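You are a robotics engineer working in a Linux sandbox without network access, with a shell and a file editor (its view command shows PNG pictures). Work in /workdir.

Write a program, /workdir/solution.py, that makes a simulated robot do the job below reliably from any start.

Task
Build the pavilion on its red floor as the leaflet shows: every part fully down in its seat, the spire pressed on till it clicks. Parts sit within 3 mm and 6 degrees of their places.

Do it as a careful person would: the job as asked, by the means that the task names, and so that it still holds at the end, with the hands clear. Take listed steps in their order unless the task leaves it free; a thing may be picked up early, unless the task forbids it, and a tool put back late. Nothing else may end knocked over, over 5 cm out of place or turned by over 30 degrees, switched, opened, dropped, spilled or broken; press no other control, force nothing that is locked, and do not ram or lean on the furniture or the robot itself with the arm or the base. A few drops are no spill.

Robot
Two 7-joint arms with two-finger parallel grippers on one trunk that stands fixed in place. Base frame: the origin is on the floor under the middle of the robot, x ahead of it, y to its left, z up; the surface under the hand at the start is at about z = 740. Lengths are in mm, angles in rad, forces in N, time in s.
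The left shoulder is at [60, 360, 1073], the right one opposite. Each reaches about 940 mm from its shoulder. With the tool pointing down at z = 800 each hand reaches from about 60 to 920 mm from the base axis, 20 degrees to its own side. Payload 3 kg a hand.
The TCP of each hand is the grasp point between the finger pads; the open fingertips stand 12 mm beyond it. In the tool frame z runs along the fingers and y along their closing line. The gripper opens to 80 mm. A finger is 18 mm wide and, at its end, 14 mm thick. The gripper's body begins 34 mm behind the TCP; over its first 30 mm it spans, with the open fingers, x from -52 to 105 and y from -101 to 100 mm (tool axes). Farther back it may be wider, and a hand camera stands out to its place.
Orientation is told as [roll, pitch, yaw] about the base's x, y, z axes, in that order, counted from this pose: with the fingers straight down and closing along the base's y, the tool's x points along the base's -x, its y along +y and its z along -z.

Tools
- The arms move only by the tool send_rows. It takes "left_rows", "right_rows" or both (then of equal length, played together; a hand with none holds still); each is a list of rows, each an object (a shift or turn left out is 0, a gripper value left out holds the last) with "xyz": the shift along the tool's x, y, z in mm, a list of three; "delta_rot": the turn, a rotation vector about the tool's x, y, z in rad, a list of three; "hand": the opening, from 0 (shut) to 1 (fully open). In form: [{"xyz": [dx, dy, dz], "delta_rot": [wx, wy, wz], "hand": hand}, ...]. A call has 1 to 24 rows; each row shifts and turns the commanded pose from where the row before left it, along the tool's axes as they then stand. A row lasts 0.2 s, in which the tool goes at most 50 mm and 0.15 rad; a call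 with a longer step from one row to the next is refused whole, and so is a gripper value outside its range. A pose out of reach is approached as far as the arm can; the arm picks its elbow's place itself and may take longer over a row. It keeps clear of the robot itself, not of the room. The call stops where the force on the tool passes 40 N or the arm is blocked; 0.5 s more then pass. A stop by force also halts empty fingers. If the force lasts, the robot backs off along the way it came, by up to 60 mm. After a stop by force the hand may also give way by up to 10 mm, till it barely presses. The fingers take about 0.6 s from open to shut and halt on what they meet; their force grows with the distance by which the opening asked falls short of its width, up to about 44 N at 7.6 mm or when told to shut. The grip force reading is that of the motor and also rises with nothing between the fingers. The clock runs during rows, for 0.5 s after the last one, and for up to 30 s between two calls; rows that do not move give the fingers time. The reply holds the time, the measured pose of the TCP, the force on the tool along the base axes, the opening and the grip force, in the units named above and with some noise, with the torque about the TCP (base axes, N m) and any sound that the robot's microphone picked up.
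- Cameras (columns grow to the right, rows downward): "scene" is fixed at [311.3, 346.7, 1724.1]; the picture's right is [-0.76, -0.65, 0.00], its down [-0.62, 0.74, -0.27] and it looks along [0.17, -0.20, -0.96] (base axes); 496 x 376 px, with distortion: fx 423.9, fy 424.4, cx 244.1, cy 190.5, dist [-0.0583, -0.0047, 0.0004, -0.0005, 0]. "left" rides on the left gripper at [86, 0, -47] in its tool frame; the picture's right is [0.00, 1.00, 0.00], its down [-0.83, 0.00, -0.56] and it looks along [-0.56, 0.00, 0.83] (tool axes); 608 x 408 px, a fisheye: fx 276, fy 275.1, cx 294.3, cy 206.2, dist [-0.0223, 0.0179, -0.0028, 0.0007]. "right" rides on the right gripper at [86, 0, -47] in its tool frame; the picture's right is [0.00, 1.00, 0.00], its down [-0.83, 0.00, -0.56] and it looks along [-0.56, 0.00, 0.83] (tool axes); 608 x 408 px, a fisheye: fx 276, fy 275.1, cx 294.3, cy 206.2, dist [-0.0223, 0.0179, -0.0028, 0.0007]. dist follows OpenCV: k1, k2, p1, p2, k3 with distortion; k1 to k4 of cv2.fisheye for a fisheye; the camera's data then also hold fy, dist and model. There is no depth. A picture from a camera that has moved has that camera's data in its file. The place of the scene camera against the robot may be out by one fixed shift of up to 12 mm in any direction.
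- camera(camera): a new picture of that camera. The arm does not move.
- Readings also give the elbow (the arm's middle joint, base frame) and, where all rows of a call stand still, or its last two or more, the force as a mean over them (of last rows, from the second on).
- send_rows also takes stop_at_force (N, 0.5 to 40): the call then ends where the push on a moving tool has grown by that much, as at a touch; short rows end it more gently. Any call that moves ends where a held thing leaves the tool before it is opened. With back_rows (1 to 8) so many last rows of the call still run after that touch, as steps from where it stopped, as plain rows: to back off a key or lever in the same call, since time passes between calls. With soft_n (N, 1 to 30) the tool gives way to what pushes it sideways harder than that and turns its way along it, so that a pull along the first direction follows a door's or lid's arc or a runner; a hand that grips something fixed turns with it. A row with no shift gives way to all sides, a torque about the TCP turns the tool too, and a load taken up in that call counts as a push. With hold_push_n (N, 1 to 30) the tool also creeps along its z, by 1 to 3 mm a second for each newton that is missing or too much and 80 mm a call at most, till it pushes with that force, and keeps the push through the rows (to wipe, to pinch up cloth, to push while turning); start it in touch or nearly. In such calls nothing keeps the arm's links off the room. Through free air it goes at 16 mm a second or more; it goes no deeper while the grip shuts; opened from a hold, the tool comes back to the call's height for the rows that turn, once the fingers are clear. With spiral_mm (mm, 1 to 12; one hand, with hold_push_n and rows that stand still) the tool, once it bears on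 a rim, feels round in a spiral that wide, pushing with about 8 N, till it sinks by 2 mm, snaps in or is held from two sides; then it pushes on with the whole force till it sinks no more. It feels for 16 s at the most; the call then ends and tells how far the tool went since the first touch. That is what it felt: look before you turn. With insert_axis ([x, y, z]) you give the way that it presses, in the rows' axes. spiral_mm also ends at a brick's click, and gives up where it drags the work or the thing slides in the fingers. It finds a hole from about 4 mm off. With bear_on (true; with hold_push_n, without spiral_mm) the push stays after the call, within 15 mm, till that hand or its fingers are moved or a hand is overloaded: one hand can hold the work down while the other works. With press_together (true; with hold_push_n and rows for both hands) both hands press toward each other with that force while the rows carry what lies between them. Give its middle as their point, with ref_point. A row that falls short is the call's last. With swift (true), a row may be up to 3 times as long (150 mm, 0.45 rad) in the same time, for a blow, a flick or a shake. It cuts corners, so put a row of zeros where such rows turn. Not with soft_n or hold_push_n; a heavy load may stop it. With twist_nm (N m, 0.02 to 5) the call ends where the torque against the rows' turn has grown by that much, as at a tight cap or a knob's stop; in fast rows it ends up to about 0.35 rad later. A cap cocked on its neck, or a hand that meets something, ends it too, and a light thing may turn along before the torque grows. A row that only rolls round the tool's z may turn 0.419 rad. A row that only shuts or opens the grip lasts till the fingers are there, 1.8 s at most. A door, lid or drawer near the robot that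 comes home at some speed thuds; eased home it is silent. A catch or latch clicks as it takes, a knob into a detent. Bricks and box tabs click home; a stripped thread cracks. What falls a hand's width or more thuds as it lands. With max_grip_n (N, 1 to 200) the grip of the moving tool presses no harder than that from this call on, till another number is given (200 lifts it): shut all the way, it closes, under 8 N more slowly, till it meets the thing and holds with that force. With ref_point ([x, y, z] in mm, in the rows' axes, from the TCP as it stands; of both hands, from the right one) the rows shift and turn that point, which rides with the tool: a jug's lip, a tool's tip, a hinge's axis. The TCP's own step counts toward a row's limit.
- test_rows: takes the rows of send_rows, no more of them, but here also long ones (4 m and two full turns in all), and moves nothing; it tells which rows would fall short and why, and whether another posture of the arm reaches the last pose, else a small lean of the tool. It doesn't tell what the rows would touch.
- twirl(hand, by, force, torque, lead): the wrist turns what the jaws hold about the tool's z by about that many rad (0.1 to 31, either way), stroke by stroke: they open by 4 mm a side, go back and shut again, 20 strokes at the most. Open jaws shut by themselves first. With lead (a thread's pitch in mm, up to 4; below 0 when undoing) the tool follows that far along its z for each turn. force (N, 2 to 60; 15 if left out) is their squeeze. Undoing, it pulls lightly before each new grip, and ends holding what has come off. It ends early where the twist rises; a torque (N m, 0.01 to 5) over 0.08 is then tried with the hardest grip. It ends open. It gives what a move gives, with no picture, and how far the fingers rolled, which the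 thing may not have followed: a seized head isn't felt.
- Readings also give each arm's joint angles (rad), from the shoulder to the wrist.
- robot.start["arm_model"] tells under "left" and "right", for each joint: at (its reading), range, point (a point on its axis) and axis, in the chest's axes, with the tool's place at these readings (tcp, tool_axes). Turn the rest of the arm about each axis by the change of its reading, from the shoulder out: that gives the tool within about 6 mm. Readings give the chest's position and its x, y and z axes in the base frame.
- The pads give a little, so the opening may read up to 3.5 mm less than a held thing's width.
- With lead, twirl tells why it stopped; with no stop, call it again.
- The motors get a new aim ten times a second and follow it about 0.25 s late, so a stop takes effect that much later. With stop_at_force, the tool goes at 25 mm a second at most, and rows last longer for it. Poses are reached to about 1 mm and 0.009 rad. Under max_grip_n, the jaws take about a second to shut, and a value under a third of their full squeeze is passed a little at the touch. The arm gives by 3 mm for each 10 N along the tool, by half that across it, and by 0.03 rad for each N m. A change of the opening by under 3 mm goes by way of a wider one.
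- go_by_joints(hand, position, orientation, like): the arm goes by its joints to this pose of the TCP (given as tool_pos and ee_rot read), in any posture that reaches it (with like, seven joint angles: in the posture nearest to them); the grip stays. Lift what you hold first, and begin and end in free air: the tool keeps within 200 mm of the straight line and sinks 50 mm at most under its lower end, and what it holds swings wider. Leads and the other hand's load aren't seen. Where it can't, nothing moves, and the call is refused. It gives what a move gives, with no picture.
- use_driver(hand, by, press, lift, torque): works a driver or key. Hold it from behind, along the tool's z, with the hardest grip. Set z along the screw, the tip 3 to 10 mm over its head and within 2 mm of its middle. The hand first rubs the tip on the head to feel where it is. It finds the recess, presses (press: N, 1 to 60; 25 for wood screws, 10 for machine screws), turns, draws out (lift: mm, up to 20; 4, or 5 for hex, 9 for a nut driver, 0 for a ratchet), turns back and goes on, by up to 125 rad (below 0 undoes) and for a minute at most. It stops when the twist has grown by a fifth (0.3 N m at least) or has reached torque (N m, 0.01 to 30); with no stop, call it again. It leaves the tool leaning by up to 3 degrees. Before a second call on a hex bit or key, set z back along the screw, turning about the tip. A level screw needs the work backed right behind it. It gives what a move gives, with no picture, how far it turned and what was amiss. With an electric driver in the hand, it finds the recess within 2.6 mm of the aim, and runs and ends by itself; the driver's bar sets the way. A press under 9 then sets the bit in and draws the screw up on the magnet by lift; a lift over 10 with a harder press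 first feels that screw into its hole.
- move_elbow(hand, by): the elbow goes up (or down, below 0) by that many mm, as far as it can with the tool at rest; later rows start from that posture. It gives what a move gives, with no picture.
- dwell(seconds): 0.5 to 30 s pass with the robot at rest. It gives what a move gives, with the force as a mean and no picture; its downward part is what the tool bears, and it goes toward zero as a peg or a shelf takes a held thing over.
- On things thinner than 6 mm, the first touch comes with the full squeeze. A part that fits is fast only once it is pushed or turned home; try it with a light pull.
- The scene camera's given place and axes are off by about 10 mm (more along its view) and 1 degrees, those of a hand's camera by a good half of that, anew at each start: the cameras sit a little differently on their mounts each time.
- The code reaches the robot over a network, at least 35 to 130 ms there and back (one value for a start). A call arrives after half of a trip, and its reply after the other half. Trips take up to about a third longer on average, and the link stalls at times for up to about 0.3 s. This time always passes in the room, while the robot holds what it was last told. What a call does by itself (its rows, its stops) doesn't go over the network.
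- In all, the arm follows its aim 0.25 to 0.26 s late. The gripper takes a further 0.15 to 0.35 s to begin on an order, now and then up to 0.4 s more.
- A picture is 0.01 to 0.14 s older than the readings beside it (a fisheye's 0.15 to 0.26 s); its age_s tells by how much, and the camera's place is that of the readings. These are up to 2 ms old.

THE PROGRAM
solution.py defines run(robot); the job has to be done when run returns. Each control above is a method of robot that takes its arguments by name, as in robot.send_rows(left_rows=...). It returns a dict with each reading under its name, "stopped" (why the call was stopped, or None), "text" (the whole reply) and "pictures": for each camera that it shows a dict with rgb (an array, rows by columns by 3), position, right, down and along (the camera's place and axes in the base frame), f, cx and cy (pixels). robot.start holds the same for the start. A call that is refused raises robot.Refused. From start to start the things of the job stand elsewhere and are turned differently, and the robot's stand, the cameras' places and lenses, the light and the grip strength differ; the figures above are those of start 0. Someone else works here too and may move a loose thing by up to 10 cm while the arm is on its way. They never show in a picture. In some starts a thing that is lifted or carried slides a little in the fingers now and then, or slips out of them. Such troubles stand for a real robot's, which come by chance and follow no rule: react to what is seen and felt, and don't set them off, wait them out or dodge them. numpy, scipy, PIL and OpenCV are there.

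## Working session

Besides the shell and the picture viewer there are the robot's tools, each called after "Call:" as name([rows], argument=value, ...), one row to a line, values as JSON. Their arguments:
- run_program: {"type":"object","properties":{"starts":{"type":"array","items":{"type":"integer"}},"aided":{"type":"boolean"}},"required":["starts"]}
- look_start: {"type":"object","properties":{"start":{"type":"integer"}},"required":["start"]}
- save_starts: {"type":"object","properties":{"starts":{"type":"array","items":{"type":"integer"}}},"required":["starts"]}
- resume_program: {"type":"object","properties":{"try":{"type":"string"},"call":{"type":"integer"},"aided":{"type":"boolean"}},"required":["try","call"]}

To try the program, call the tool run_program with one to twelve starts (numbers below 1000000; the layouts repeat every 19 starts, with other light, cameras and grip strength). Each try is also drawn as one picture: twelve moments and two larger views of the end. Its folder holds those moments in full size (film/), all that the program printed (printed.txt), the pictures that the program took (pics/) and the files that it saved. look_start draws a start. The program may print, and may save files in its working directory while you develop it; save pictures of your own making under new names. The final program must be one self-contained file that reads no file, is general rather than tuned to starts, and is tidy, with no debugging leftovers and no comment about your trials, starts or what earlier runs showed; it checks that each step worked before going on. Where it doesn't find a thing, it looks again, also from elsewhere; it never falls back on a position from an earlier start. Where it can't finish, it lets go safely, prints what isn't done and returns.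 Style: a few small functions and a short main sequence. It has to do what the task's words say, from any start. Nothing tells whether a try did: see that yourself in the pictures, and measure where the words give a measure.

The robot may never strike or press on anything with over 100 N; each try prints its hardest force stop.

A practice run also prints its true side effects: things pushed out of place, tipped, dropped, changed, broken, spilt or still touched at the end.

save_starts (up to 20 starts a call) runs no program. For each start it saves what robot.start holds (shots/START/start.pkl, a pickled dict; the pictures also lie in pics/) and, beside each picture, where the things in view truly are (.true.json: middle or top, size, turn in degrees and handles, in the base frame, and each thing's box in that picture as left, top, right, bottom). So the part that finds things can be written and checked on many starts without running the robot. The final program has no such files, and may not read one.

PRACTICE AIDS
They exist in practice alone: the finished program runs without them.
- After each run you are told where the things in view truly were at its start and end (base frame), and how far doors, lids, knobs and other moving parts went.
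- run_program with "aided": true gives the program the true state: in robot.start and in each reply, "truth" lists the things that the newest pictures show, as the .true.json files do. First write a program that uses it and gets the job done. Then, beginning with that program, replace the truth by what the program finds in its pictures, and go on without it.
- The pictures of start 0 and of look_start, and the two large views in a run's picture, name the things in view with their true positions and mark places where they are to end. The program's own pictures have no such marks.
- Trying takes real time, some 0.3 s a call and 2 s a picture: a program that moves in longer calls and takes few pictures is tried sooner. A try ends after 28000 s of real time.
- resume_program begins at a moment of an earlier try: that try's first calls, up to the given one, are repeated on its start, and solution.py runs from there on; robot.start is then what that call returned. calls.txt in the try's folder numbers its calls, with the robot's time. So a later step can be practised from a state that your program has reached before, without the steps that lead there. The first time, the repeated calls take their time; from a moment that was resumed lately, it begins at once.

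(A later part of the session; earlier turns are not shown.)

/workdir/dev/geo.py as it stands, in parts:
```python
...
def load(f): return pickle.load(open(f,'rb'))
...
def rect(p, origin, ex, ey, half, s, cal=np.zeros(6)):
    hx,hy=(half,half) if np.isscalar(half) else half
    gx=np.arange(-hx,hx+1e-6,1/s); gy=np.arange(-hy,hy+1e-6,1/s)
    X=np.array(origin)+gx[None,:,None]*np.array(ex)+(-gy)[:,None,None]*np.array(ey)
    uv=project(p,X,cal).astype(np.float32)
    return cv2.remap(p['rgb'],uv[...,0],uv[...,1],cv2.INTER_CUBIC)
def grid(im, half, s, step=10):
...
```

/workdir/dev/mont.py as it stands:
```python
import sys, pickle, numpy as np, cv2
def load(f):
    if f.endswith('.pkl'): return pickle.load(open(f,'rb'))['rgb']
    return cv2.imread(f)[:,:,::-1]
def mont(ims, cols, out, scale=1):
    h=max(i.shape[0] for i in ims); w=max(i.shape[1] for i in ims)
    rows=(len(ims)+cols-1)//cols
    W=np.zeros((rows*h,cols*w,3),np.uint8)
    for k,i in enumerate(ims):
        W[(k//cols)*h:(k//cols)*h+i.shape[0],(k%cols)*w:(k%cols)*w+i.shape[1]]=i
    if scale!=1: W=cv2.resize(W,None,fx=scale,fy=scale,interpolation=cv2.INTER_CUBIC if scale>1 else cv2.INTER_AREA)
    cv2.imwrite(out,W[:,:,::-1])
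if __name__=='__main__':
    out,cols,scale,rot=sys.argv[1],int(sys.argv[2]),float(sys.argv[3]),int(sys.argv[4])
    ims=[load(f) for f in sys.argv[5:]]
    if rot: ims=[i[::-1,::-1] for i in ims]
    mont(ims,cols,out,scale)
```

```bash
cd /workdir; cat $(ls -d runs/* | tail -1)/printed.txt
```

```text
go [500 200 950] err [ 0.   1.1 -1.4] [-0.002 -0.004  0.   ] F [ 0.   0.2 -0.2] w 80.1 t 2.1
zero asked [0. 0. 0.] err [ 0.1 -0.1  0.1] rot [0. 0. 0.] pos [500.1 201.  948.7] F [-0.1 -0.2  0.4] dt 0.8
zero asked [0. 0. 0.] err [0. 0. 0.] rot [0. 0. 0.] pos [500.1 201.  948.7] F [-0.1  0.8 -1.1] dt 0.8
zero asked [0. 0. 0.] err [0. 0. 0.] rot [0. 0. 0.] pos [500.1 201.  948.7] F [ 1.2  0.  -0.3] dt 0.8
zero asked [0. 0. 0.] err [0. 0. 0.] rot [0. 0. 0.] pos [500.1 201.  948.7] F [-0.3 -0.7  0.5] dt 0.8
zero5 asked [0. 0. 0.] err [0. 0. 0.] rot [0. 0. 0.] pos [500.1 201.  948.7] F [ 0.  -0.1  1.1] dt 1.6
zero5 asked [0. 0. 0.] err [0. 0. 0.] rot [0. 0. 0.] pos [500.1 201.  948.7] F [0.6 0.7 0. ] dt 1.6
dwell [500.1 201.  948.7] [0.0, 0.0, 0.0] [ 0.3 -0.5 -0.4]
dwell [500.1 201.  948.7] [0.0, 0.0, 0.0] [ 0.4 -0.7  0.5]
m0.2 asked [-0.2  0.   0. ] err [-0.1 -0.1  0.8] rot [0. 0. 0.] pos [499.8 200.9 949.5] F [ 0.7  0.1 -0.6] dt 0.7
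m0.2 asked [0.2 0.  0. ] err [-0.2  0.   0. ] rot [0. 0. 0.] pos [499.8 200.9 949.5] F [-0.8  0.4  0.6] dt 0.8
m0.2 asked [0.  0.2 0. ] err [ 0.  -0.2  0. ] rot [0. 0. 0.] pos [499.8 200.9 949.5] F [ 0.1  0.3 -0.4] dt 0.8
m0.2 asked [ 0.  -0.2  0. ] err [ 0.6 -0.5  0.2] rot [0. 0. 0.] pos [500.4 200.2 949.7] F [ 0.1 -0.5  0.3] dt 0.8
m0.2 asked [ 0.   0.  -0.2] err [0.  0.  0.1] rot [0. 0. 0.] pos [500.4 200.2 949.6] F [-0.5 -0.9  0.8] dt 0.8
m0.2 asked [0.  0.  0.2] err [ 0.   0.  -0.2] rot [0. 0. 0.] pos [500.4 200.2 949.6] F [ 0.6  0.5 -0.7] dt 0.8
m0.5 asked [-0.5  0.   0. ] err [0.5 0.  0. ] rot [0. 0. 0.] pos [500.4 200.2 949.6] F [-0.8 -0.9 -0.7] dt 0.8
m0.5 asked [0.5 0.  0. ] err [-0.4  0.1  1.1] rot [0. 0. 0.] pos [500.5 200.3 950.7] F [-0.7 -0.7  0.5] dt 0.8
m0.5 asked [0.  0.5 0. ] err [-0.1 -0.6  0. ] rot [0. 0. 0.] pos [500.4 200.2 950.7] F [0.4 0.5 0. ] dt 0.8
m0.5 asked [ 0.  -0.5  0. ] err [ 0.1  0.6 -1. ] rot [0. 0. 0.] pos [500.5 200.3 949.7] F [-0.1 -0.8  0. ] dt 0.8
m0.5 asked [ 0.   0.  -0.5] err [0.1 0.  0.5] rot [0. 0. 0.] pos [500.6 200.3 949.7] F [ 0.4  0.2 -0.4] dt 0.8
m0.5 asked [0.  0.  0.5] err [ 0.   0.  -0.5] rot [0. 0. 0.] pos [500.6 200.3 949.7] F [ 0.5 -0.6  0.3] dt 0.7
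m1 asked [-1.  0.  0.] err [-0.4 -0.2  0. ] rot [0. 0. 0.] pos [499.2 200.1 949.7] F [-0.7 -0.3  0. ] dt 0.8
m1 asked [1. 0. 0.] err [0.4 0.1 0.1] rot [0. 0. 0.] pos [500.6 200.2 949.8] F [ 0.4 -0.6  0.5] dt 0.8
m1 asked [0. 1. 0.] err [ 0.1  0.5 -0.4] rot [0. 0. 0.] pos [500.7 201.7 949.4] F [-0.3  0.   0.1] dt 0.8
m1 asked [ 0. -1.  0.] err [ 0.  -0.6  0.3] rot [0. 0. 0.] pos [500.7 200.1 949.7] F [-1.  -0.3 -0.3] dt 0.8
m1 asked [ 0.  0. -1.] err [0.  0.1 1. ] rot [0. 0. 0.] pos [500.7 200.2 949.7] F [-0.1  0.2  0.4] dt 0.8
m1 asked [0. 0. 1.] err [ 0.  0. -1.] rot [0. 0. 0.] pos [500.7 200.2 949.7] F [-0.3  0.2  1.1] dt 0.8
m3 asked [-3.  0.  0.] err [ 0.  -0.1  0. ] rot [0. 0. 0.] pos [497.7 200.1 949.7] F [-1.1 -1.  -0.2] dt 0.8
m3 asked [3. 0. 0.] err [-0.2  0.  -0.1] rot [0. 0. 0.] pos [500.5 200.1 949.6] F [ 0.1 -0.2 -1.2] dt 0.8
m3 asked [0. 3. 0.] err [ 0.2 -0.1  0. ] rot [0. 0. 0.] pos [500.7 203.  949.6] F [-0.6 -1.  -0.5] dt 0.8
m3 asked [ 0. -3.  0.] err [-0.2  0.3  0. ] rot [0. 0. 0.] pos [500.5 200.3 949.6] F [ 0.5  0.2 -1.2] dt 0.8
m3 asked [ 0.  0. -3.] err [-0.4  0.3  0. ] rot [0. 0. 0.] pos [500.1 200.6 946.6] F [ 0.4 -0.2 -0.5] dt 0.8
m3 asked [0. 0. 3.] err [1.  0.6 0.7] rot [0. 0. 0.] pos [501.1 201.2 950.3] F [ 0.4 -0.2  0.5] dt 0.8
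m10 asked [-10.   0.   0.] err [ 0.4 -0.9 -0.5] rot [0. 0. 0.] pos [491.5 200.3 949.8] F [ 0.   0.4 -0.3] dt 0.8
m10 asked [10.  0.  0.] err [ 0.  -0.2  0.1] rot [0. 0. 0.] pos [501.5 200.1 949.9] F [0.6 0.3 0.2] dt 0.8
m10 asked [ 0. 10.  0.] err [-0.5  0.2 -0.2] rot [0. 0. 0.] pos [501.  210.3 949.7] F [-0.3 -0.5  0.2] dt 0.9
m10 asked [  0. -10.   0.] err [-0.6 -0.1  0.4] rot [0. 0. 0.] pos [500.4 200.2 950.1] F [-0.2  0.  -0.1] dt 0.8
m10 asked [  0.   0. -10.] err [-0.1  0.1 -0.5] rot [0. 0. 0.] pos [500.3 200.3 939.6] F [ 0.3  0.  -0.2] dt 0.8
m10 asked [ 0.  0. 10.] err [ 0.1 -0.4  0.1] rot [0. 0. 0.] pos [500.4 199.9 949.7] F [-0.4 -0.4  0.4] dt 0.7
m30 asked [-30.   0.   0.] err [-0.6 -0.2  0.4] rot [ 0.    -0.002  0.   ] pos [469.8 199.7 950.1] F [ 0.6  0.4 -0.1] dt 0.8
m30 asked [30.    0.    0.06] err [ 1.4  -0.5   1.54] rot [0.    0.002 0.   ] pos [501.2 199.2 951.7] F [ 0.4 -0.3  1. ] dt 0.8
m30 asked [ 0. 30.  0.] err [-0.5  0.6 -1. ] rot [-0.002  0.     0.   ] pos [500.7 229.8 950.7] F [-0.3 -0.9  0. ] dt 0.8
m30 asked [  0.   -30.     0.06] err [ 0.3  -0.9  -0.76] rot [0.002 0.    0.   ] pos [501.  198.9 950. ] F [-0.1  0.5  0.7] dt 0.8
m30 asked [  0.     0.06 -30.  ] err [ 0.1   0.24 -0.4 ] rot [0. 0. 0.] pos [501.1 199.2 919.6] F [-1.1  0.4  0.6] dt 0.8
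m30 asked [ 0.  0. 30.] err [-0.9 -0.3 -1.6] rot [0. 0. 0.] pos [500.2 198.9 948. ] F [-0.5  0.4  0.4] dt 0.8
slow asked [  0.   0. -20.] err [0.4 1.4 2.1] rot [0. 0. 0.] pos [500.6 200.3 930.1] F [ 0.4 -0.6 -0.3] dt 2.6
slow asked [  0.   0. -20.] err [-0.3 -0.4  0.2] rot [0. 0. 0.] pos [500.3 199.9 910.3] F [-0.5  0.2 -0.2] dt 2.6
slow asked [  0.   0. -20.] err [ 0.2  0.  -0.5] rot [0. 0. 0.] pos [500.5 199.9 889.8] F [-0.7 -0.1 -0.3] dt 2.5
saf asked [  0.   0. -20.] err [ 0.5 -0.4  0.9] rot [0. 0. 0.] pos [501.  199.5 870.7] F [0.  0.4 0.1] dt 2.6
saf asked [  0.   0. -20.] err [-0.9  1.3 -0.6] rot [0. 0. 0.] pos [500.1 200.8 850.1] F [-0.7 -0.1 -0.5] dt 2.6
saf asked [  0.   0. -20.] err [ 0.  -0.7 -0.6] rot [0. 0. 0.] pos [500.1 200.1 829.5] F [-0.1  0.   0.4] dt 2.6
rot asked [0. 0. 0.] err [0.  0.  0.1] rot [0. 0. 0.] pos [500.1 200.1 829.6] F [-0.3  0.5  1.4] dt 0.8
rot asked [0. 0. 0.] err [-0.1  0.2  0. ] rot [-0.011  0.002  0.   ] pos [500.  200.3 829.6] F [-0.1 -0.6  0.1] dt 0.8
rot asked [0. 0. 0.] err [ 0.1 -0.3  0. ] rot [-0.009  0.002  0.   ] pos [500.1 200.  829.6] F [0.  0.4 0.7] dt 0.8
rot asked [0. 0. 0.] err [0.  0.1 0.1] rot [-0.016 -0.005  0.   ] pos [500.1 200.1 829.7] F [-0.5 -0.5  0. ] dt 0.8
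go [500 200 900] err [-0.1  0.  -1. ] [-0.002 -0.007  0.   ] F [ 0.2 -0.3 -0.4] w 80.1 t 62.0
go [500 200 900] err [1.  0.4 1. ] [ 0.005 -0.002 -0.   ] F [ 0.3 -0.1 -0.7] w 80.1 t 62.8
go [500 200 900] err [-0.5 -0.7  0.5] [0.    0.005 0.   ] F [-0.7  0.4 -0.1] w 80.1 t 63.5
go [500 200 900] err [-0.4  0.7  0.3] [-0.007  0.     0.   ] F [-0.7  0.3  0.3] w 80.1 t 64.3
go [500 200 900] err [ 0.8 -0.2 -0.4] [ 0.005 -0.002 -0.   ] F [ 0.1  0.5 -0.1] w 80.1 t 65.1
go [500 200 900] err [-0.2 -0.9 -0.3] [ 0.005 -0.002 -0.   ] F [ 0.2 -0.1  1.2] w 80.1 t 65.9
```

```bash
cd /workdir; cat > dev/base.py <<'EOF'
import numpy as np, cv2, pickle
from scipy.spatial.transform import Rotation as Rot
np.set_printoptions(precision=2, suppress=True, linewidth=170)
R0 = np.diag([-1., 1., -1.])
CAM = np.array([86., 0, -47.])
AL = np.array([-.563, 0, .826])
def ori(roll=0., pitch=0., yaw=0.):
    return Rot.from_euler('xyz', [roll, pitch, yaw]).as_matrix() @ R0
class Arm:
    def __init__(s, robot, side):
        s.robot, s.side, s.r = robot, side, robot.start
        s.cp, s.cR = s.p, s.R
    @property
    def p(s): return np.array(s.r[s.side + '_tool_pos'], float)
    @property
    def R(s): return ori(*s.r[s.side + '_ee_rot'])
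    @property
    def F(s): return np.array(s.r[s.side + '_contact_force'], float)
    @property
    def w(s): return s.r[s.side + '_gripper_width']
    def rows(s, p, R=None, step=45., hand=None):
        p0, Ra = s.cp, s.cR
        R = Ra if R is None else R
        w = Rot.from_matrix(Ra.T @ R).as_rotvec()
        d = np.array(p) - p0
        n = int(max(1, np.ceil(np.linalg.norm(d) / step), np.ceil(np.linalg.norm(w) / .14)))
        out = []
        for i in range(n):
            Ri = Ra @ Rot.from_rotvec(w * i / n).as_matrix()
            row = dict(xyz=(Ri.T @ d / n).tolist(), delta_rot=(w / n).tolist())
            if hand is not None: row['hand'] = hand
            out.append(row)
        s.cp, s.cR = np.array(p, float), R
        return out
    def send(s, rows, **kw):
        for i in range(0, len(rows), 24):
            s.r = s.robot.send_rows(**{s.side + '_rows': rows[i:i + 24]}, **kw)
            extra = [l for l in s.r['text'].split('\n') if not l.startswith(('left', 'right', 'chest', 'time_s'))]
            if extra: print('   TEXT', extra)
            if s.r['stopped']:
                s.cp, s.cR = s.p, s.R
                print('   STOP', s.r['stopped']); break
        if 'hold_push_n' in kw: s.cp, s.cR = s.p, s.R
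        return s.r
    def go(s, p, R=None, step=45., hand=None, say=None, **kw):
        s.send(s.rows(p, R, step, hand), **kw)
        if say or np.linalg.norm(s.p - p) > 2.5:
            print(say, 'go', np.round(p, 1), 'err', np.round(s.p - p, 1), 'F', s.F, 'M', s.r[s.side + '_moment'], 'w', s.w, 't', s.r['time_s'])
        return s.r
    def grip(s, v, **kw):
        s.send([dict(hand=v)], **kw)
        print('grip', round(v, 2), s.w, s.r[s.side + '_finger_force'], s.F, s.p)
    def look(s, name=None, cam=None):
        cam = cam or s.side
        r = s.robot.camera(camera=cam)
        pic = r['pictures'][cam]
        pic['tcp'], pic['R'], pic['truth'], pic['w'] = s.p, s.R, r.get('truth'), s.w
        if name:
            pickle.dump(pic, open(name + '.pkl', 'wb'))
        return pic
    def cam_at(s, c, R, **kw):
        return s.go(np.array(c) - R @ CAM, R, **kw)
def aim(A, tgt, d, R, name=None):
    A.cam_at(np.array(tgt) - d * (R @ AL), R); A.send([{}])
    if name: return A.look(name)
EOF
cat > dev/e4.py <<'EOF'
def run(robot):
    L = Arm(robot, 'left'); Rr = Arm(robot, 'right')
    Rl = ori(0, -.97, 1.57)
    Rr.go([450, -300, 1050], Rl)
    fy = np.radians(-12.72); fc = np.array([445.4, 218.7])
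    def seat(a, b): return fc + np.array([[np.cos(fy), -np.sin(fy)], [np.sin(fy), np.cos(fy)]]) @ [a, b]
    def truth(name):
        return [t for t in L.look()['truth'] if t['name'] == name]
    def pick(xy, z, yaw, op, name, force=15):
        L.go([xy[0], xy[1], 1000], ori(0, 0, yaw), hand=op / 80)
        L.go([xy[0], xy[1], z + 50]); L.look(name + '_pre')
        L.go([xy[0], xy[1], z], step=15, stop_at_force=6, say='down'); L.look(name + '_at')
        L.grip(0., max_grip_n=force); L.look(name + '_grip')
        L.go([xy[0], xy[1], z + 6], step=2, say='lift')
        L.go([xy[0], xy[1], z + 25], step=5, say='lift')
        L.go([xy[0], xy[1], 1020], say='up'); L.look(name + '_held')
    def show(name, below, under=False):
        L.go([450, 100, 1050], ori(0, 0, -1.5708))
        aim(Rr, [450, 100, 1050 - below], 175, Rl); p = Rr.look(); p['other'] = (L.p, L.R); pickle.dump(p, open(name + '_s0.pkl', 'wb'))
        if under:
            Ru = ori(0, -1.75, 1.57)
            aim(Rr, [450, 100, 1050 - below], 260, Rl)
            aim(Rr, [450, 100, 1050 - below], 170, Ru); p = Rr.look(); p['other'] = (L.p, L.R); pickle.dump(p, open(name + '_s2.pkl', 'wb'))
            aim(Rr, [450, 100, 1050 - below], 260, Rl)
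        aim(Rr, [450, 100, 1050 - below], 220, Rl)
        L.go([450, 100, 1050], ori(0, 0, 0))
        p = Rr.look(); p['other'] = (L.p, L.R); pickle.dump(p, open(name + '_s1.pkl', 'wb'))
        Rr.go([450, -300, 1050], Rl)
    def place(xy, z, yaw, op, name):
        L.go([xy[0], xy[1], 1030], ori(0, 0, yaw))
        L.go([xy[0], xy[1], z + 20]); L.go([xy[0], xy[1], z + 18], say='above'); L.look(name + '_above')
        L.go([xy[0], xy[1], z - 4], step=2, stop_at_force=4, say='insert')
        if L.p[2] > z + 2:
            L.look(name + '_stuck')
            L.send([{}] * 3, hold_push_n=8, spiral_mm=3); print('spiral', L.p - [xy[0], xy[1], z], L.F)
        L.look(name + '_in')
        L.grip(op / 80)
        L.go([L.cp[0], L.cp[1], z + 60], step=20); L.look(name + '_done')
        L.go([L.cp[0], L.cp[1], 1000])
    pick([609, 89], 790, 0, 70, 'urn'); show('urn', 20); place(seat(0, 0), 804, 0, 55, 'urn')
    pick([472, 380], 791, 0, 36, 'rail0'); show('rail0', 20); place(seat(52, 0), 797, fy + np.pi / 2, 22, 'rail0')
    pick([472, 452], 791, 0, 36, 'rail1'); place(seat(-52, 0), 797, fy + np.pi / 2, 22, 'rail1')
    for k, (xy, ab) in enumerate([([557, 381], (52, 52)), ([557, 453], (52, -52)), ([667, 381], (-52, 52)), ([667, 453], (-52, -52))]):
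        pick(xy, 848, 0, 44, 'pil%d' % k)
        if k == 0: show('pil0', 45)
        place(seat(*ab), 854, fy, 40, 'pil%d' % k)
    aim(L, [445, 219, 870], 200, ori(0, 0, fy), 'four0')
    aim(L, [445, 219, 870], 200, ori(0, 0.4, fy + 1.57), 'four1')
    L.go([409, 16, 1000], ori())
    print(truth('pavilion roof'))
    pick([409, 16], 765, np.radians(-8), 75, 'roof'); show('roof', 15, True)
EOF
cat dev/base.py dev/e4.py > solution.py
```

```text
(no output)
```

Call:
run_program(starts=[0], aided=true)

```text
start 0: the program ran to its end; ended at 280 s after 213 calls; force stops 11, the hardest at 45 N; side effects: pv roof is still touched; picture: runs/007_start0/film.png
truly, at the start (base frame, mm): pavilion floor middle [445.0, 219.0, 754.0], turned -13.0 degrees; foam pillar middle [557.0, 453.0, 811.0], turned -90.0 degrees; foam pillar middle [557.0, 381.0, 811.0], turned -90.0 degrees; foam pillar middle [667.0, 453.0, 811.0], turned -90.0 degrees; foam pillar middle [667.0, 381.0, 811.0], turned -90.0 degrees; foam railing middle [472.0, 452.0, 776.0], turned -90.0 degrees; foam railing middle [472.0, 380.0, 776.0], turned -90.0 degrees; flower urn middle [609.0, 89.0, 776.0], turned 125.0 degrees; pavilion roof middle [409.0, 16.0, 763.0], turned -98.0 degrees; onion dome middle [403.0, -127.0, 770.0], turned -92.0 degrees; spire middle [563.0, -61.0, 758.0], turned -49.0 degrees; large petal ring middle [602.0, -290.0, 745.0], turned -82.0 degrees; foam ladybird middle [457.0, -285.0, 749.0], turned -90.0 degrees; leaflet middle [838.0, 245.0, 873.0], turned -93.0 degrees; leaf pair middle [372.0, -300.0, 746.0], turned -96.0 degrees; drying block middle [557.0, 417.0, 751.0], turned -90.0 degrees
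truly, at the end (base frame, mm): pavilion floor middle [445.0, 219.0, 754.0], turned -13.0 degrees; foam pillar middle [557.0, 453.0, 811.0], turned -90.0 degrees; foam pillar middle [507.0, 258.0, 816.0], turned -102.0 degrees; foam pillar middle [667.0, 453.0, 811.0], turned -89.0 degrees; foam pillar middle [405.0, 280.0, 816.0], turned -103.0 degrees; foam railing middle [471.0, 452.0, 776.0], turned -90.0 degrees; foam railing middle [496.0, 208.0, 781.0], turned -12.0 degrees; flower urn middle [445.0, 219.0, 789.0], turned 125.0 degrees; pavilion roof middle [450.0, 100.0, 1047.0], turned -90.0 degrees; onion dome middle [403.0, -127.0, 770.0], turned -92.0 degrees; spire middle [563.0, -61.0, 758.0], turned -49.0 degrees; foam ladybird middle [457.0, -285.0, 749.0], turned -90.0 degrees; seed disc middle [457.0, -375.0, 746.0], turned -90.0 degrees; leaf pair middle [372.0, -300.0, 746.0], turned -96.0 degrees; large petal ring middle [602.0, -290.0, 745.0], turned -82.0 degrees; clock stalk middle [455.0, -500.0, 787.0], turned -90.0 degrees
88.2] err [ 1.8 -1.5  1.9] F [-0.4 -0.4 -0.4] M [0.0, -0.03, -0.01] w 40.2 t 240.7
   TEXT ['stops so far: 11, the hardest at 45 N']
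   TEXT ['stops so far: 11, the hardest at 45 N']
   TEXT ['stops so far: 11, the hardest at 45 N']
   TEXT ['stops so far: 11, the hardest at 45 N']
[{'name': 'pavilion roof', 'centre': [409.0, 16.0, 763.0], 'size': [147.0, 147.0, 46.0], 'yaw': -98.0, 'tilt': 0, 'foot_top_z': [740.0, 786.0]}]
   TEXT ['stops so far: 11, the hardest at 45 N']
   TEXT ['stops so far: 11, the hardest at 45 N']
   TEXT ['stops so far: 11, the hardest at 45 N']
down go [409  16 765] err [ 0.2 -1.5  1. ] F [ 0.3 -0.3  0.2] M [0.03, -0.03, 0.01] w 74.9 t 253.9
   TEXT ['stops so far: 11, the hardest at 45 N']
grip 0.0 51.6 12.5 [ 0.2 -0.2 -0.5] [409.1  14.6 766. ]
   TEXT ['stops so far: 11, the hardest at 45 N']
lift go [409  16 771] err [0.9 0.2 1.1] F [-0.3 -0.4  1.4] M [-0.04, -0.04, 0.01] w 51.6 t 257.9
   TEXT ['stops so far: 11, the hardest at 45 N']
lift go [409  16 790] err [ 1.1 -0.5 -0.1] F [-0.6 -0.8 -0.4] M [-0.01, -0.01, 0.03] w 51.6 t 259.3
   TEXT ['stops so far: 11, the hardest at 45 N']
up go [ 409   16 1020] err [-0.6 -0.7  2.8] F [ 0.9 -0.3  0.2] M [-0.01, 0.06, 0.04] w 51.6 t 261.1
   TEXT ['stops so far: 11, the hardest at 45 N']
   TEXT ['stops so far: 11, the hardest at 45 N']
None go [ 449.9   12.5 1079.8] err [ 1.4 -0.8  2.3] F [-0.9 -0.5 -0.5] M [0.01, -0.01, 0.0] w 80.0 t 266.0
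   TEXT ['stops so far: 11, the hardest at 45 N']
   TEXT ['stops so far: 11, the hardest at 45 N']
None go [ 449.9  -72.5 1080. ] err [4.4 1.1 4.2] F [0.1 1.4 0.2] M [-0.02, 0.02, 0.0] w 80.0 t 267.9
   TEXT ['stops so far: 11, the hardest at 45 N']
   TEXT ['stops so far: 11, the hardest at 45 N']
None go [ 449.9    9.8 1008.8] err [4.2 0.5 2.9] F [-0.2 -0.7  0.7] M [-0.03, -0.01, 0.0] w 80.0 t 270.4
   TEXT ['stops so far: 11, the hardest at 45 N']
   TEXT ['stops so far: 11, the hardest at 45 N']
None go [ 449.9  -72.5 1080. ] err [3.1 0.8 4.9] F [ 0.7 -0.1  0. ] M [0.0, 0.02, 0.02] w 80.0 t 273.1
   TEXT ['stops so far: 11, the hardest at 45 N']
   TEXT ['stops so far: 11, the hardest at 45 N']
None go [ 449.9  -32.5 1079.9] err [6.  0.8 3.9] F [ 0.2 -0.4  0.1] M [0.02, 0.02, -0.04] w 80.0 t 274.7
   TEXT ['stops so far: 11, the hardest at 45 N']
   TEXT ['stops so far: 11, the hardest at 45 N']
   TEXT ['stops so far: 11, the hardest at 45 N']
None go [ 450 -300 1050] err [4.  0.9 4. ] F [-0.5  0.5  0.2] M [-0.02, 0.0, -0.05] w 80.0 t 280.4
```

```bash
cd /workdir; cat $(ls -d runs/* | tail -1)/printed.txt | cut -c1-220 | head -120
```

```text
None go [ 609   89 1000] err [ 0.1 -0.4 -2.6] F [-0.1 -0.1  0.8] M [-0.04, -0.02, 0.0] w 69.9 t 5.8
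down go [609  89 790] err [ 1.2  0.  -0.6] F [-0.2 -0.5 -0.6] M [-0.05, 0.01, -0.05] w 69.9 t 9.9
grip 0.0 35.8 13.3 [-0.9  0.8  0.1] [610.2  89.  789.4]
lift go [609  89 796] err [1.1 0.  0.1] F [0.6 0.7 0. ] M [0.01, 0.03, 0.01] w 35.8 t 14.4
lift go [609  89 815] err [ 1.   0.2 -0.5] F [ 0.3 -0.5 -0.5] M [0.0, -0.02, 0.01] w 35.8 t 15.8
up go [ 609   89 1020] err [ 1.6 -0.4 -1.7] F [ 0.5 -0.7  0.3] M [-0.02, 0.01, -0.04] w 35.8 t 17.4
None go [ 449.9   12.5 1074.8] err [ 2.2  0.6 -1.3] F [-0.4  0.4  0.1] M [0.03, -0.01, 0.05] w 80.0 t 23.3
None go [ 449.9  -32.5 1074.9] err [2.  1.  1.7] F [-0.5  0.8  0.1] M [-0.05, 0.04, -0.01] w 80.0 t 25.7
None go [445.4 218.7 824. ] err [3.2 0.2 1.3] F [-0.1  0.6  0.5] M [0.04, 0.0, 0.0] w 35.8 t 34.1
above go [445.4 218.7 822. ] err [1.7 0.1 0.2] F [0.1 0.3 0. ] M [-0.02, -0.02, 0.01] w 35.8 t 34.9
   TEXT ["stopped in row 11 (left hand): the force on the tool changed by as much as was asked; the commanded pose now lies on the row's line, as far along as the tool got"]
   STOP stopped in row 11 (left hand): the force on the tool changed by as much as was asked; the commanded pose now lies on the row's line, as far along as the tool got
insert go [445.4 218.7 800. ] err [0.8 0.  2.6] F [-0.1  0.2  0.4] M [-0.03, 0.0, 0.01] w 35.8 t 37.8
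grip 0.69 54.6 0.0 [ 0.3  0.7 -0.6] [446.3 218.8 802.6]
None go [ 446.2  218.7 1000. ] err [-0.6  3.1 -0.2] F [-0.3  0.9 -0.6] M [0.01, -0.01, -0.02] w 54.6 t 42.1
None go [472 380 841] err [-1.1  3.1  1.4] F [-0.4  0.4 -0.1] M [-0.04, -0.01, -0.02] w 36.0 t 45.1
down go [472 380 791] err [-1.2  1.1  0.9] F [-0.3 -0.8 -0.9] M [0.01, -0.01, 0.0] w 36.0 t 47.8
grip 0.0 9.7 12.7 [-0.6 -1.1 -1. ] [470.8 381.1 791.9]
lift go [472 380 797] err [-0.7  0.2  0. ] F [-0.3 -1.   0.6] M [0.02, 0.05, 0.0] w 9.7 t 52.4
lift go [472 380 816] err [-0.7 -0.1 -0.4] F [ 0.  -0.5  0.4] M [-0.02, -0.01, -0.01] w 9.7 t 53.8
up go [ 472  380 1020] err [-3.7  1.4 -1.2] F [-0.7  0.2 -0.5] M [0.04, -0.02, 0.0] w 9.7 t 55.4
None go [ 449.9   12.5 1074.8] err [ 3.4 -0.8  1.5] F [-0.7 -0.3  0.5] M [-0.01, 0.03, -0.03] w 80.0 t 61.4
None go [ 449.9  -32.5 1074.9] err [ 3.2 -0.1  0.8] F [-1.3  0.3 -0.7] M [0.02, -0.02, 0.0] w 80.0 t 64.0
None go [ 450 -300 1050] err [3.  0.5 3.4] F [-0.4  0.2  0.6] M [-0.02, -0.01, 0.03] w 80.0 t 69.6
above go [496.1 207.3 815. ] err [ 1.  -0.4  1.9] F [ 0.5 -0.5 -0.5] M [0.03, 0.01, 0.02] w 9.7 t 74.7
   TEXT ["stopped in row 11 (left hand): the force on the tool changed by as much as was asked; the commanded pose now lies on the row's line, as far along as the tool got"]
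   STOP stopped in row 11 (left hand): the force on the tool changed by as much as was asked; the commanded pose now lies on the row's line, as far along as the tool got
insert go [496.1 207.3 793. ] err [-0.  -0.4  3.9] F [ 0.1 -0.8  0. ] M [-0.01, 0.02, 0.06] w 9.7 t 77.7
grip 0.28 21.8 0.2 [ 0.4  1.1 -0.3] [496.1 206.9 796.9]
None go [ 472  452 1000] err [-0.9 -2.2 -2.2] F [ -3.2 -11.1  -2.2] M [0.29, -0.09, 0.27] w 35.6 t 84.5
   TEXT ['stops so far: 1, the hardest at 40 N', 'stopped in row 2 (left hand): the force on the tool passed its limit at 40 N (the readings are from after the stop); the commanded pose is now the measured one']
   STOP stopped in row 2 (left hand): the force on the tool passed its limit at 40 N (the readings are from after the stop); the commanded pose is now the measured one
None go [472 452 841] err [ -0.2  -1.6 152.8] F [-1.2 -4.3  0.9] M [0.24, -0.03, 0.03] w 35.6 t 85.5
   TEXT ['stops so far: 1, the hardest at 40 N', "stopped in row 12 (left hand): the force on the tool changed by as much as was asked; the commanded pose now lies on the row's line, as far along as the tool got"]
   STOP stopped in row 12 (left hand): the force on the tool changed by as much as was asked; the commanded pose now lies on the row's line, as far along as the tool got
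down go [472 452 791] err [-0.4 -1.7 46.2] F [-1.4 -5.7 -2.5] M [-0.05, 0.01, 0.02] w 35.6 t 92.8
   TEXT ['stops so far: 1, the hardest at 40 N']
grip 0.0 0.0 0.2 [ 0.  -5.7 -1.2] [471.7 450.4 837.2]
   TEXT ['stops so far: 2, the hardest at 45 N', 'stopped in row 21 (left hand): the force on the tool passed its limit at 45 N (the readings are from after the stop); the commanded pose is now the measured one']
   STOP stopped in row 21 (left hand): the force on the tool passed its limit at 45 N (the readings are from after the stop); the commanded pose is now the measured one
lift go [472 452 797] err [ 1.7 -1.7 18.4] F [ 0.8 -3.3  3.6] M [0.14, 0.04, -0.05] w 0.0 t 100.7
   TEXT ['stops so far: 2, the hardest at 45 N']
lift go [472 452 816] err [ 1.2 -1.7 -0.4] F [ 3.  -5.8  0.4] M [0.09, 0.04, -0.19] w 0.0 t 101.4
   TEXT ['stops so far: 3, the hardest at 45 N', 'stopped in row 3 (left hand): the force on the tool passed its limit at 40 N (the readings are from after the stop); the commanded pose is now the measured one']
   STOP stopped in row 3 (left hand): the force on the tool passed its limit at 40 N (the readings are from after the stop); the commanded pose is now the measured one
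up go [ 472  452 1020] err [  -0.9   -1.3 -149.5] F [ 0.5 -1.6 -2.5] M [0.11, -0.03, 0.03] w 0.0 t 102.6
   TEXT ['stops so far: 3, the hardest at 45 N']
None go [ 394.7  230.1 1030. ] err [0.3 2.9 3.4] F [ 0.   0.9 -0.7] M [-0.05, 0.01, -0.02] w 0.0 t 105.3
   TEXT ['stops so far: 3, the hardest at 45 N']
None go [394.7 230.1 817. ] err [1.4 0.3 3.5] F [ 0.8 -0.5  0.1] M [0.01, 0.02, 0.02] w 0.0 t 106.9
   TEXT ['stops so far: 3, the hardest at 45 N']
above go [394.7 230.1 815. ] err [ 2.4 -0.2  3.6] F [-0.2  0.7  0.4] M [0.03, 0.02, 0.0] w 0.0 t 107.7
   TEXT ['stops so far: 3, the hardest at 45 N']
insert go [394.7 230.1 793. ] err [ 1.3 -0.5  4.5] F [-0.3 -0.3  0.4] M [0.0, 0.0, 0.0] w 0.0 t 110.6
   TEXT ['stops so far: 3, the hardest at 45 N']
grip 0.28 21.9 0.0 [ 0.2  0.2 -0.7] [396.  229.7 797.6]
   TEXT ['stops so far: 3, the hardest at 45 N']
None go [394.7 230.1 857. ] err [ 0.3 -0.7  3.3] F [-0.2  0.1 -0.6] M [0.0, -0.01, -0.01] w 21.9 t 113.2
   TEXT ['stops so far: 3, the hardest at 45 N']
None go [ 394.7  230.1 1000. ] err [ 0.5 -0.5  5.4] F [0.4 0.  0.3] M [0.0, 0.07, -0.02] w 21.9 t 114.8
   TEXT ['stops so far: 3, the hardest at 45 N']
None go [ 557  381 1000] err [0.6 2.4 4. ] F [-0.1 -0.2  0.3] M [0.0, 0.0, -0.03] w 44.1 t 117.3
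   TEXT ['stops so far: 3, the hardest at 45 N']
None go [557 381 898] err [ 1.3 -1.3  4.1] F [-0.7 -0.5  0.8] M [0.04, 0.03, -0.03] w 44.1 t 118.5
   TEXT ['stops so far: 3, the hardest at 45 N']
down go [557 381 848] err [0.8 0.9 2.5] F [ 0.6  0.4 -0.8] M [0.01, 0.01, -0.02] w 44.1 t 121.2
   TEXT ['stops so far: 3, the hardest at 45 N']
grip 0.0 22.3 12.9 [-0.4 -0.1  0.6] [557.7 381.9 850.5]
   TEXT ['stops so far: 3, the hardest at 45 N']
lift go [557 381 854] err [0.6 0.9 2.8] F [-0.5  0.5  0.7] M [-0.01, -0.03, -0.01] w 22.3 t 125.0
   TEXT ['stops so far: 3, the hardest at 45 N']
lift go [557 381 873] err [0.7 1.  4.1] F [ 0.3  0.4 -0.5] M [0.0, -0.01, 0.0] w 22.3 t 126.4
   TEXT ['stops so far: 3, the hardest at 45 N']
up go [ 557  381 1020] err [-1.6  3.4  4.9] F [-0.7 -0.3 -1.1] M [0.01, 0.01, -0.02] w 22.3 t 127.8
   TEXT ['stops so far: 3, the hardest at 45 N']
None go [ 450  100 1050] err [2.1 1.3 6.2] F [ 0.5  0.6 -0.5] M [-0.04, 0.0, 0.01] w 22.3 t 130.9
   TEXT ['stops so far: 3, the hardest at 45 N']
None go [ 449.9   12.5 1049.8] err [ 4.7 -2.4  2.8] F [ 0.3 -0.5 -0.3] M [0.01, -0.01, 0.01] w 80.0 t 132.9
   TEXT ['stops so far: 3, the hardest at 45 N']
   TEXT ['stops so far: 3, the hardest at 45 N']
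None go [ 449.9  -32.5 1049.9] err [ 2.9 -0.2  4.7] F [ 0.  -0.9  0.2] M [0.03, -0.02, -0.02] w 80.0 t 134.7
   TEXT ['stops so far: 3, the hardest at 45 N']
   TEXT ['stops so far: 3, the hardest at 45 N']
None go [ 450  100 1050] err [1.  1.6 5. ] F [0.2 0.  0.2] M [0.01, 0.02, -0.01] w 22.3 t 138.5
   TEXT ['stops so far: 3, the hardest at 45 N']
None go [ 450 -300 1050] err [3.2 1.7 3.7] F [ 0.1 -0.2 -0.9] M [0.02, 0.01, -0.04] w 80.0 t 140.4
   TEXT ['stops so far: 3, the hardest at 45 N']
None go [ 507.6  258.  1030. ] err [2.1 1.2 5.5] F [-0.2 -0.6 -0.6] M [0.02, 0.01, 0.0] w 22.3 t 141.8
   TEXT ['stops so far: 3, the hardest at 45 N']
None go [507.6 258.  874. ] err [ 1.9 -0.2  4.8] F [-0.4  0.6 -0.3] M [-0.03, 0.0, 0.01] w 22.3 t 143.2
   TEXT ['stops so far: 3, the hardest at 45 N']
above go [507.6 258.  872. ] err [ 1.9 -0.3  4.7] F [-0.6 -0.5 -0.2] M [-0.03, -0.01, 0.04] w 22.3 t 144.0
   TEXT ['stops so far: 3, the hardest at 45 N', "stopped in row 11 (left hand): the force on the tool changed by as much as was asked; the commanded pose now lies on the row's line, as far along as the tool got"]
   STOP stopped in row 11 (left hand): the force on the tool changed by as much as was asked; the commanded pose now lies on the row's line, as far along as the tool got
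insert go [507.6 258.  850. ] err [1.  0.2 5.4] F [0.1 0.2 0.4] M [0.0, 0.02, -0.01] w 22.3 t 147.1
   TEXT ['stops so far: 3, the hardest at 45 N']
grip 0.5 40.4 0.1 [-0.5  0.7 -0.3] [508.5 258.2 855.4]
   TEXT ['stops so far: 3, the hardest at 45 N']
   TEXT ['stops so far: 3, the hardest at 45 N']
None go [ 508.6  258.2 1000. ] err [ 2.3  1.  -0.8] F [ 0.5 -0.5 -0.3] M [0.0, 0.05, 0.0] w 40.4 t 150.7
   TEXT ['stops so far: 3, the hardest at 45 N']
None go [ 557  453 1000] err [ 1.2 -3.3 -1.9] F [ -1.2 -17.2  -2.7] M [0.58, -0.03, 0.14] w 44.5 t 152.3
   TEXT ['stops so far: 4, the hardest at 45 N', 'stopped in row 3 (left hand): the force on the tool passed its limit at 40 N (the readings are from after the stop); the commanded pose is now the measured one']
   STOP stopped in row 3 (left hand): the force on the tool passed its limit at 40 N (the readings are from after the stop); the commanded pose is now the measured one
None go [557 453 898] err [ 5.  -2.5 74.3] F [-1.7 -4.3  0.1] M [0.22, -0.08, 0.15] w 44.5 t 153.3
   TEXT ['stops so far: 5, the hardest at 45 N', 'stopped in row 1 (left hand): the force on the tool passed its limit at 40 N (the readings are from after the stop); the commanded pose is now the measured one']
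   STOP stopped in row 1 (left hand): the force on the tool passed its limit at 40 N (the readings are from after the stop); the commanded pose is now the measured one
down go [557 453 848] err [  5.1  -2.  119.1] F [-0.9 -3.   0.8] M [0.07, -0.05, 0.05] w 44.5 t 154.5
   TEXT ['stops so far: 5, the hardest at 45 N']
grip 0.0 0.1 0.7 [ 0.7  0.8 -0.4] [562.1 450.8 967.5]
   TEXT ['stops so far: 5, the hardest at 45 N']
   TEXT ['stops so far: 5, the hardest at 45 N']
   TEXT ['stops so far: 6, the hardest at 45 N', 'stopped in row 4 (left hand): the force on the tool passed its limit at 44 N (the readings are from after the stop); the commanded pose is now the measured one']
   STOP stopped in row 4 (left hand): the force on the tool passed its limit at 44 N (the readings are from after the stop); the commanded pose is now the measured one
lift go [557 453 854] err [ 4.4 -1.2 32.3] F [ 0.7 -1.5  4. ] M [0.14, 0.06, 0.03] w 0.1 t 170.3
   TEXT ['stops so far: 6, the hardest at 45 N']
lift go [557 453 873] err [ 3.9 -0.9 12.9] F [ 2.2 -5.9 28.1] M [0.38, 0.2, -0.19] w 0.1 t 171.5
   TEXT ['stops so far: 7, the hardest at 45 N', 'stopped in row 3 (left hand): the force on the tool passed its limit at 40 N (the readings are from after the stop); the commanded pose is now the measured one']
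   STOP stopped in row 3 (left hand): the force on the tool passed its limit at 40 N (the readings are from after the stop); the commanded pose is now the measured one
up go [ 557  453 1020] err [  -2.5   -0.9 -118.8] F [ 0.4 -2.1 -0.5] M [0.06, 0.05, -0.08] w 0.1 t 172.6
```

View /workdir/runs/007_start0/film.png

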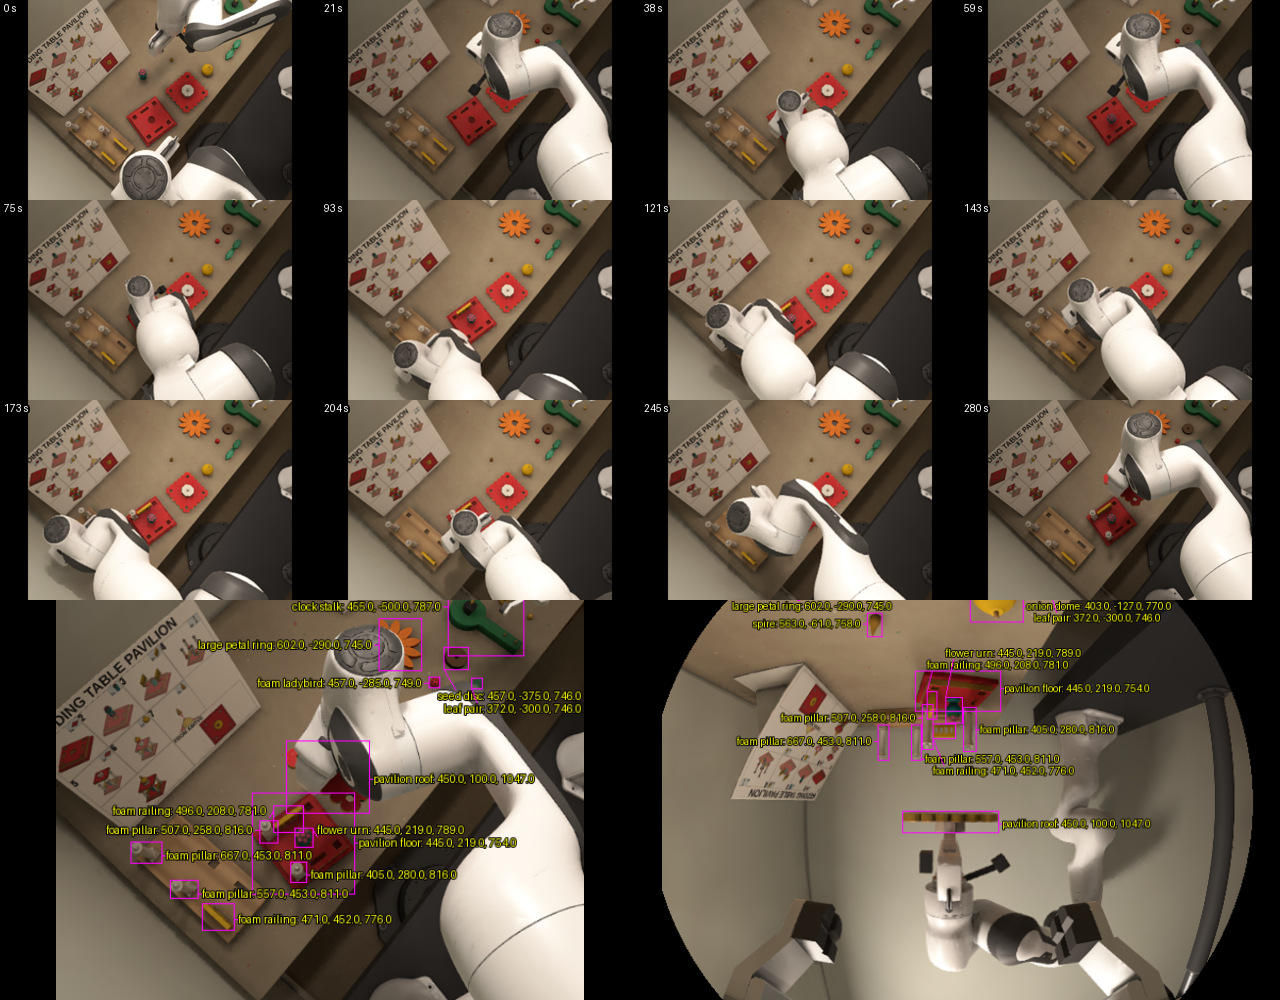

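```bash
cd /workdir; cat > dev/t3.py <<'EOF'
import sys; sys.path.insert(0,'dev')
from geo import *; from mont import mont
calR=np.r_[0.395,-2.135,10.495,np.radians([0.27,0.709,-0.379])]
ims=[]
for n,dz,h in [('urn_s0',15,(45,50)),('rail0_s1',15,(45,50)),('rail0_s0',15,(45,50)),('pil0_s0',70,(25,50)),('pil0_s0',0,(25,50))]:
    p=load('runs/007_start0/%s.pkl'%n); o=p['other'][0]
    im=rect(p,o-[0,0,dz],[1,0,0],[0,0,1],h,5,calR)
    im=(255*(im/255.)**.7).astype(np.uint8)
    ims.append(grid(im,h,5))
cv2.imwrite('pics/a.png',np.hstack(ims)[:,:,::-1])
EOF
python3 dev/t3.py
```

```text
(no output)
```

View /workdir/pics/a.png

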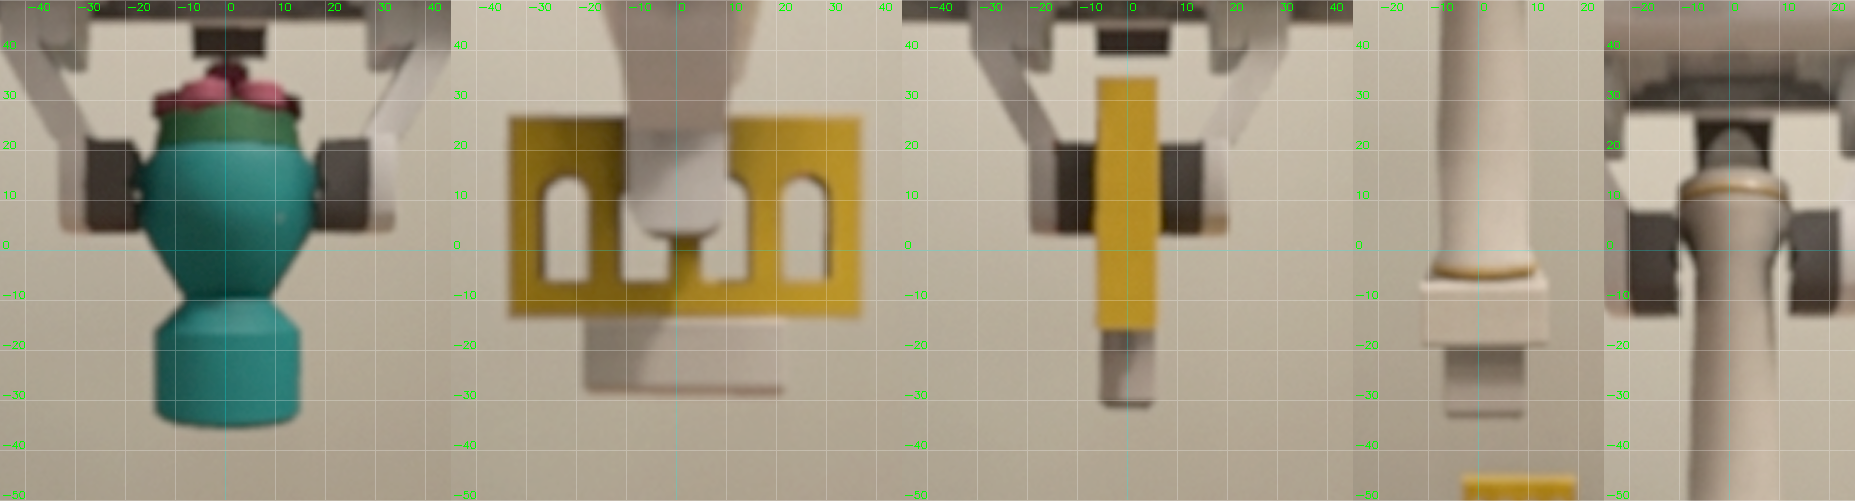

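```bash
cd /workdir; R=runs/007_start0; python3 dev/mont.py pics/a.png 3 1 1 $R/urn_pre.pkl $R/urn_held.pkl $R/urn_above.pkl $R/rail0_pre.pkl $R/rail0_held.pkl $R/rail0_above.pkl $R/pil0_pre.pkl $R/pil0_held.pkl $R/pil2_above.pkl $R/roof_held.pkl $R/roof_s2.pkl $R/roof_s0.pkl
```

```text
(no output)
```

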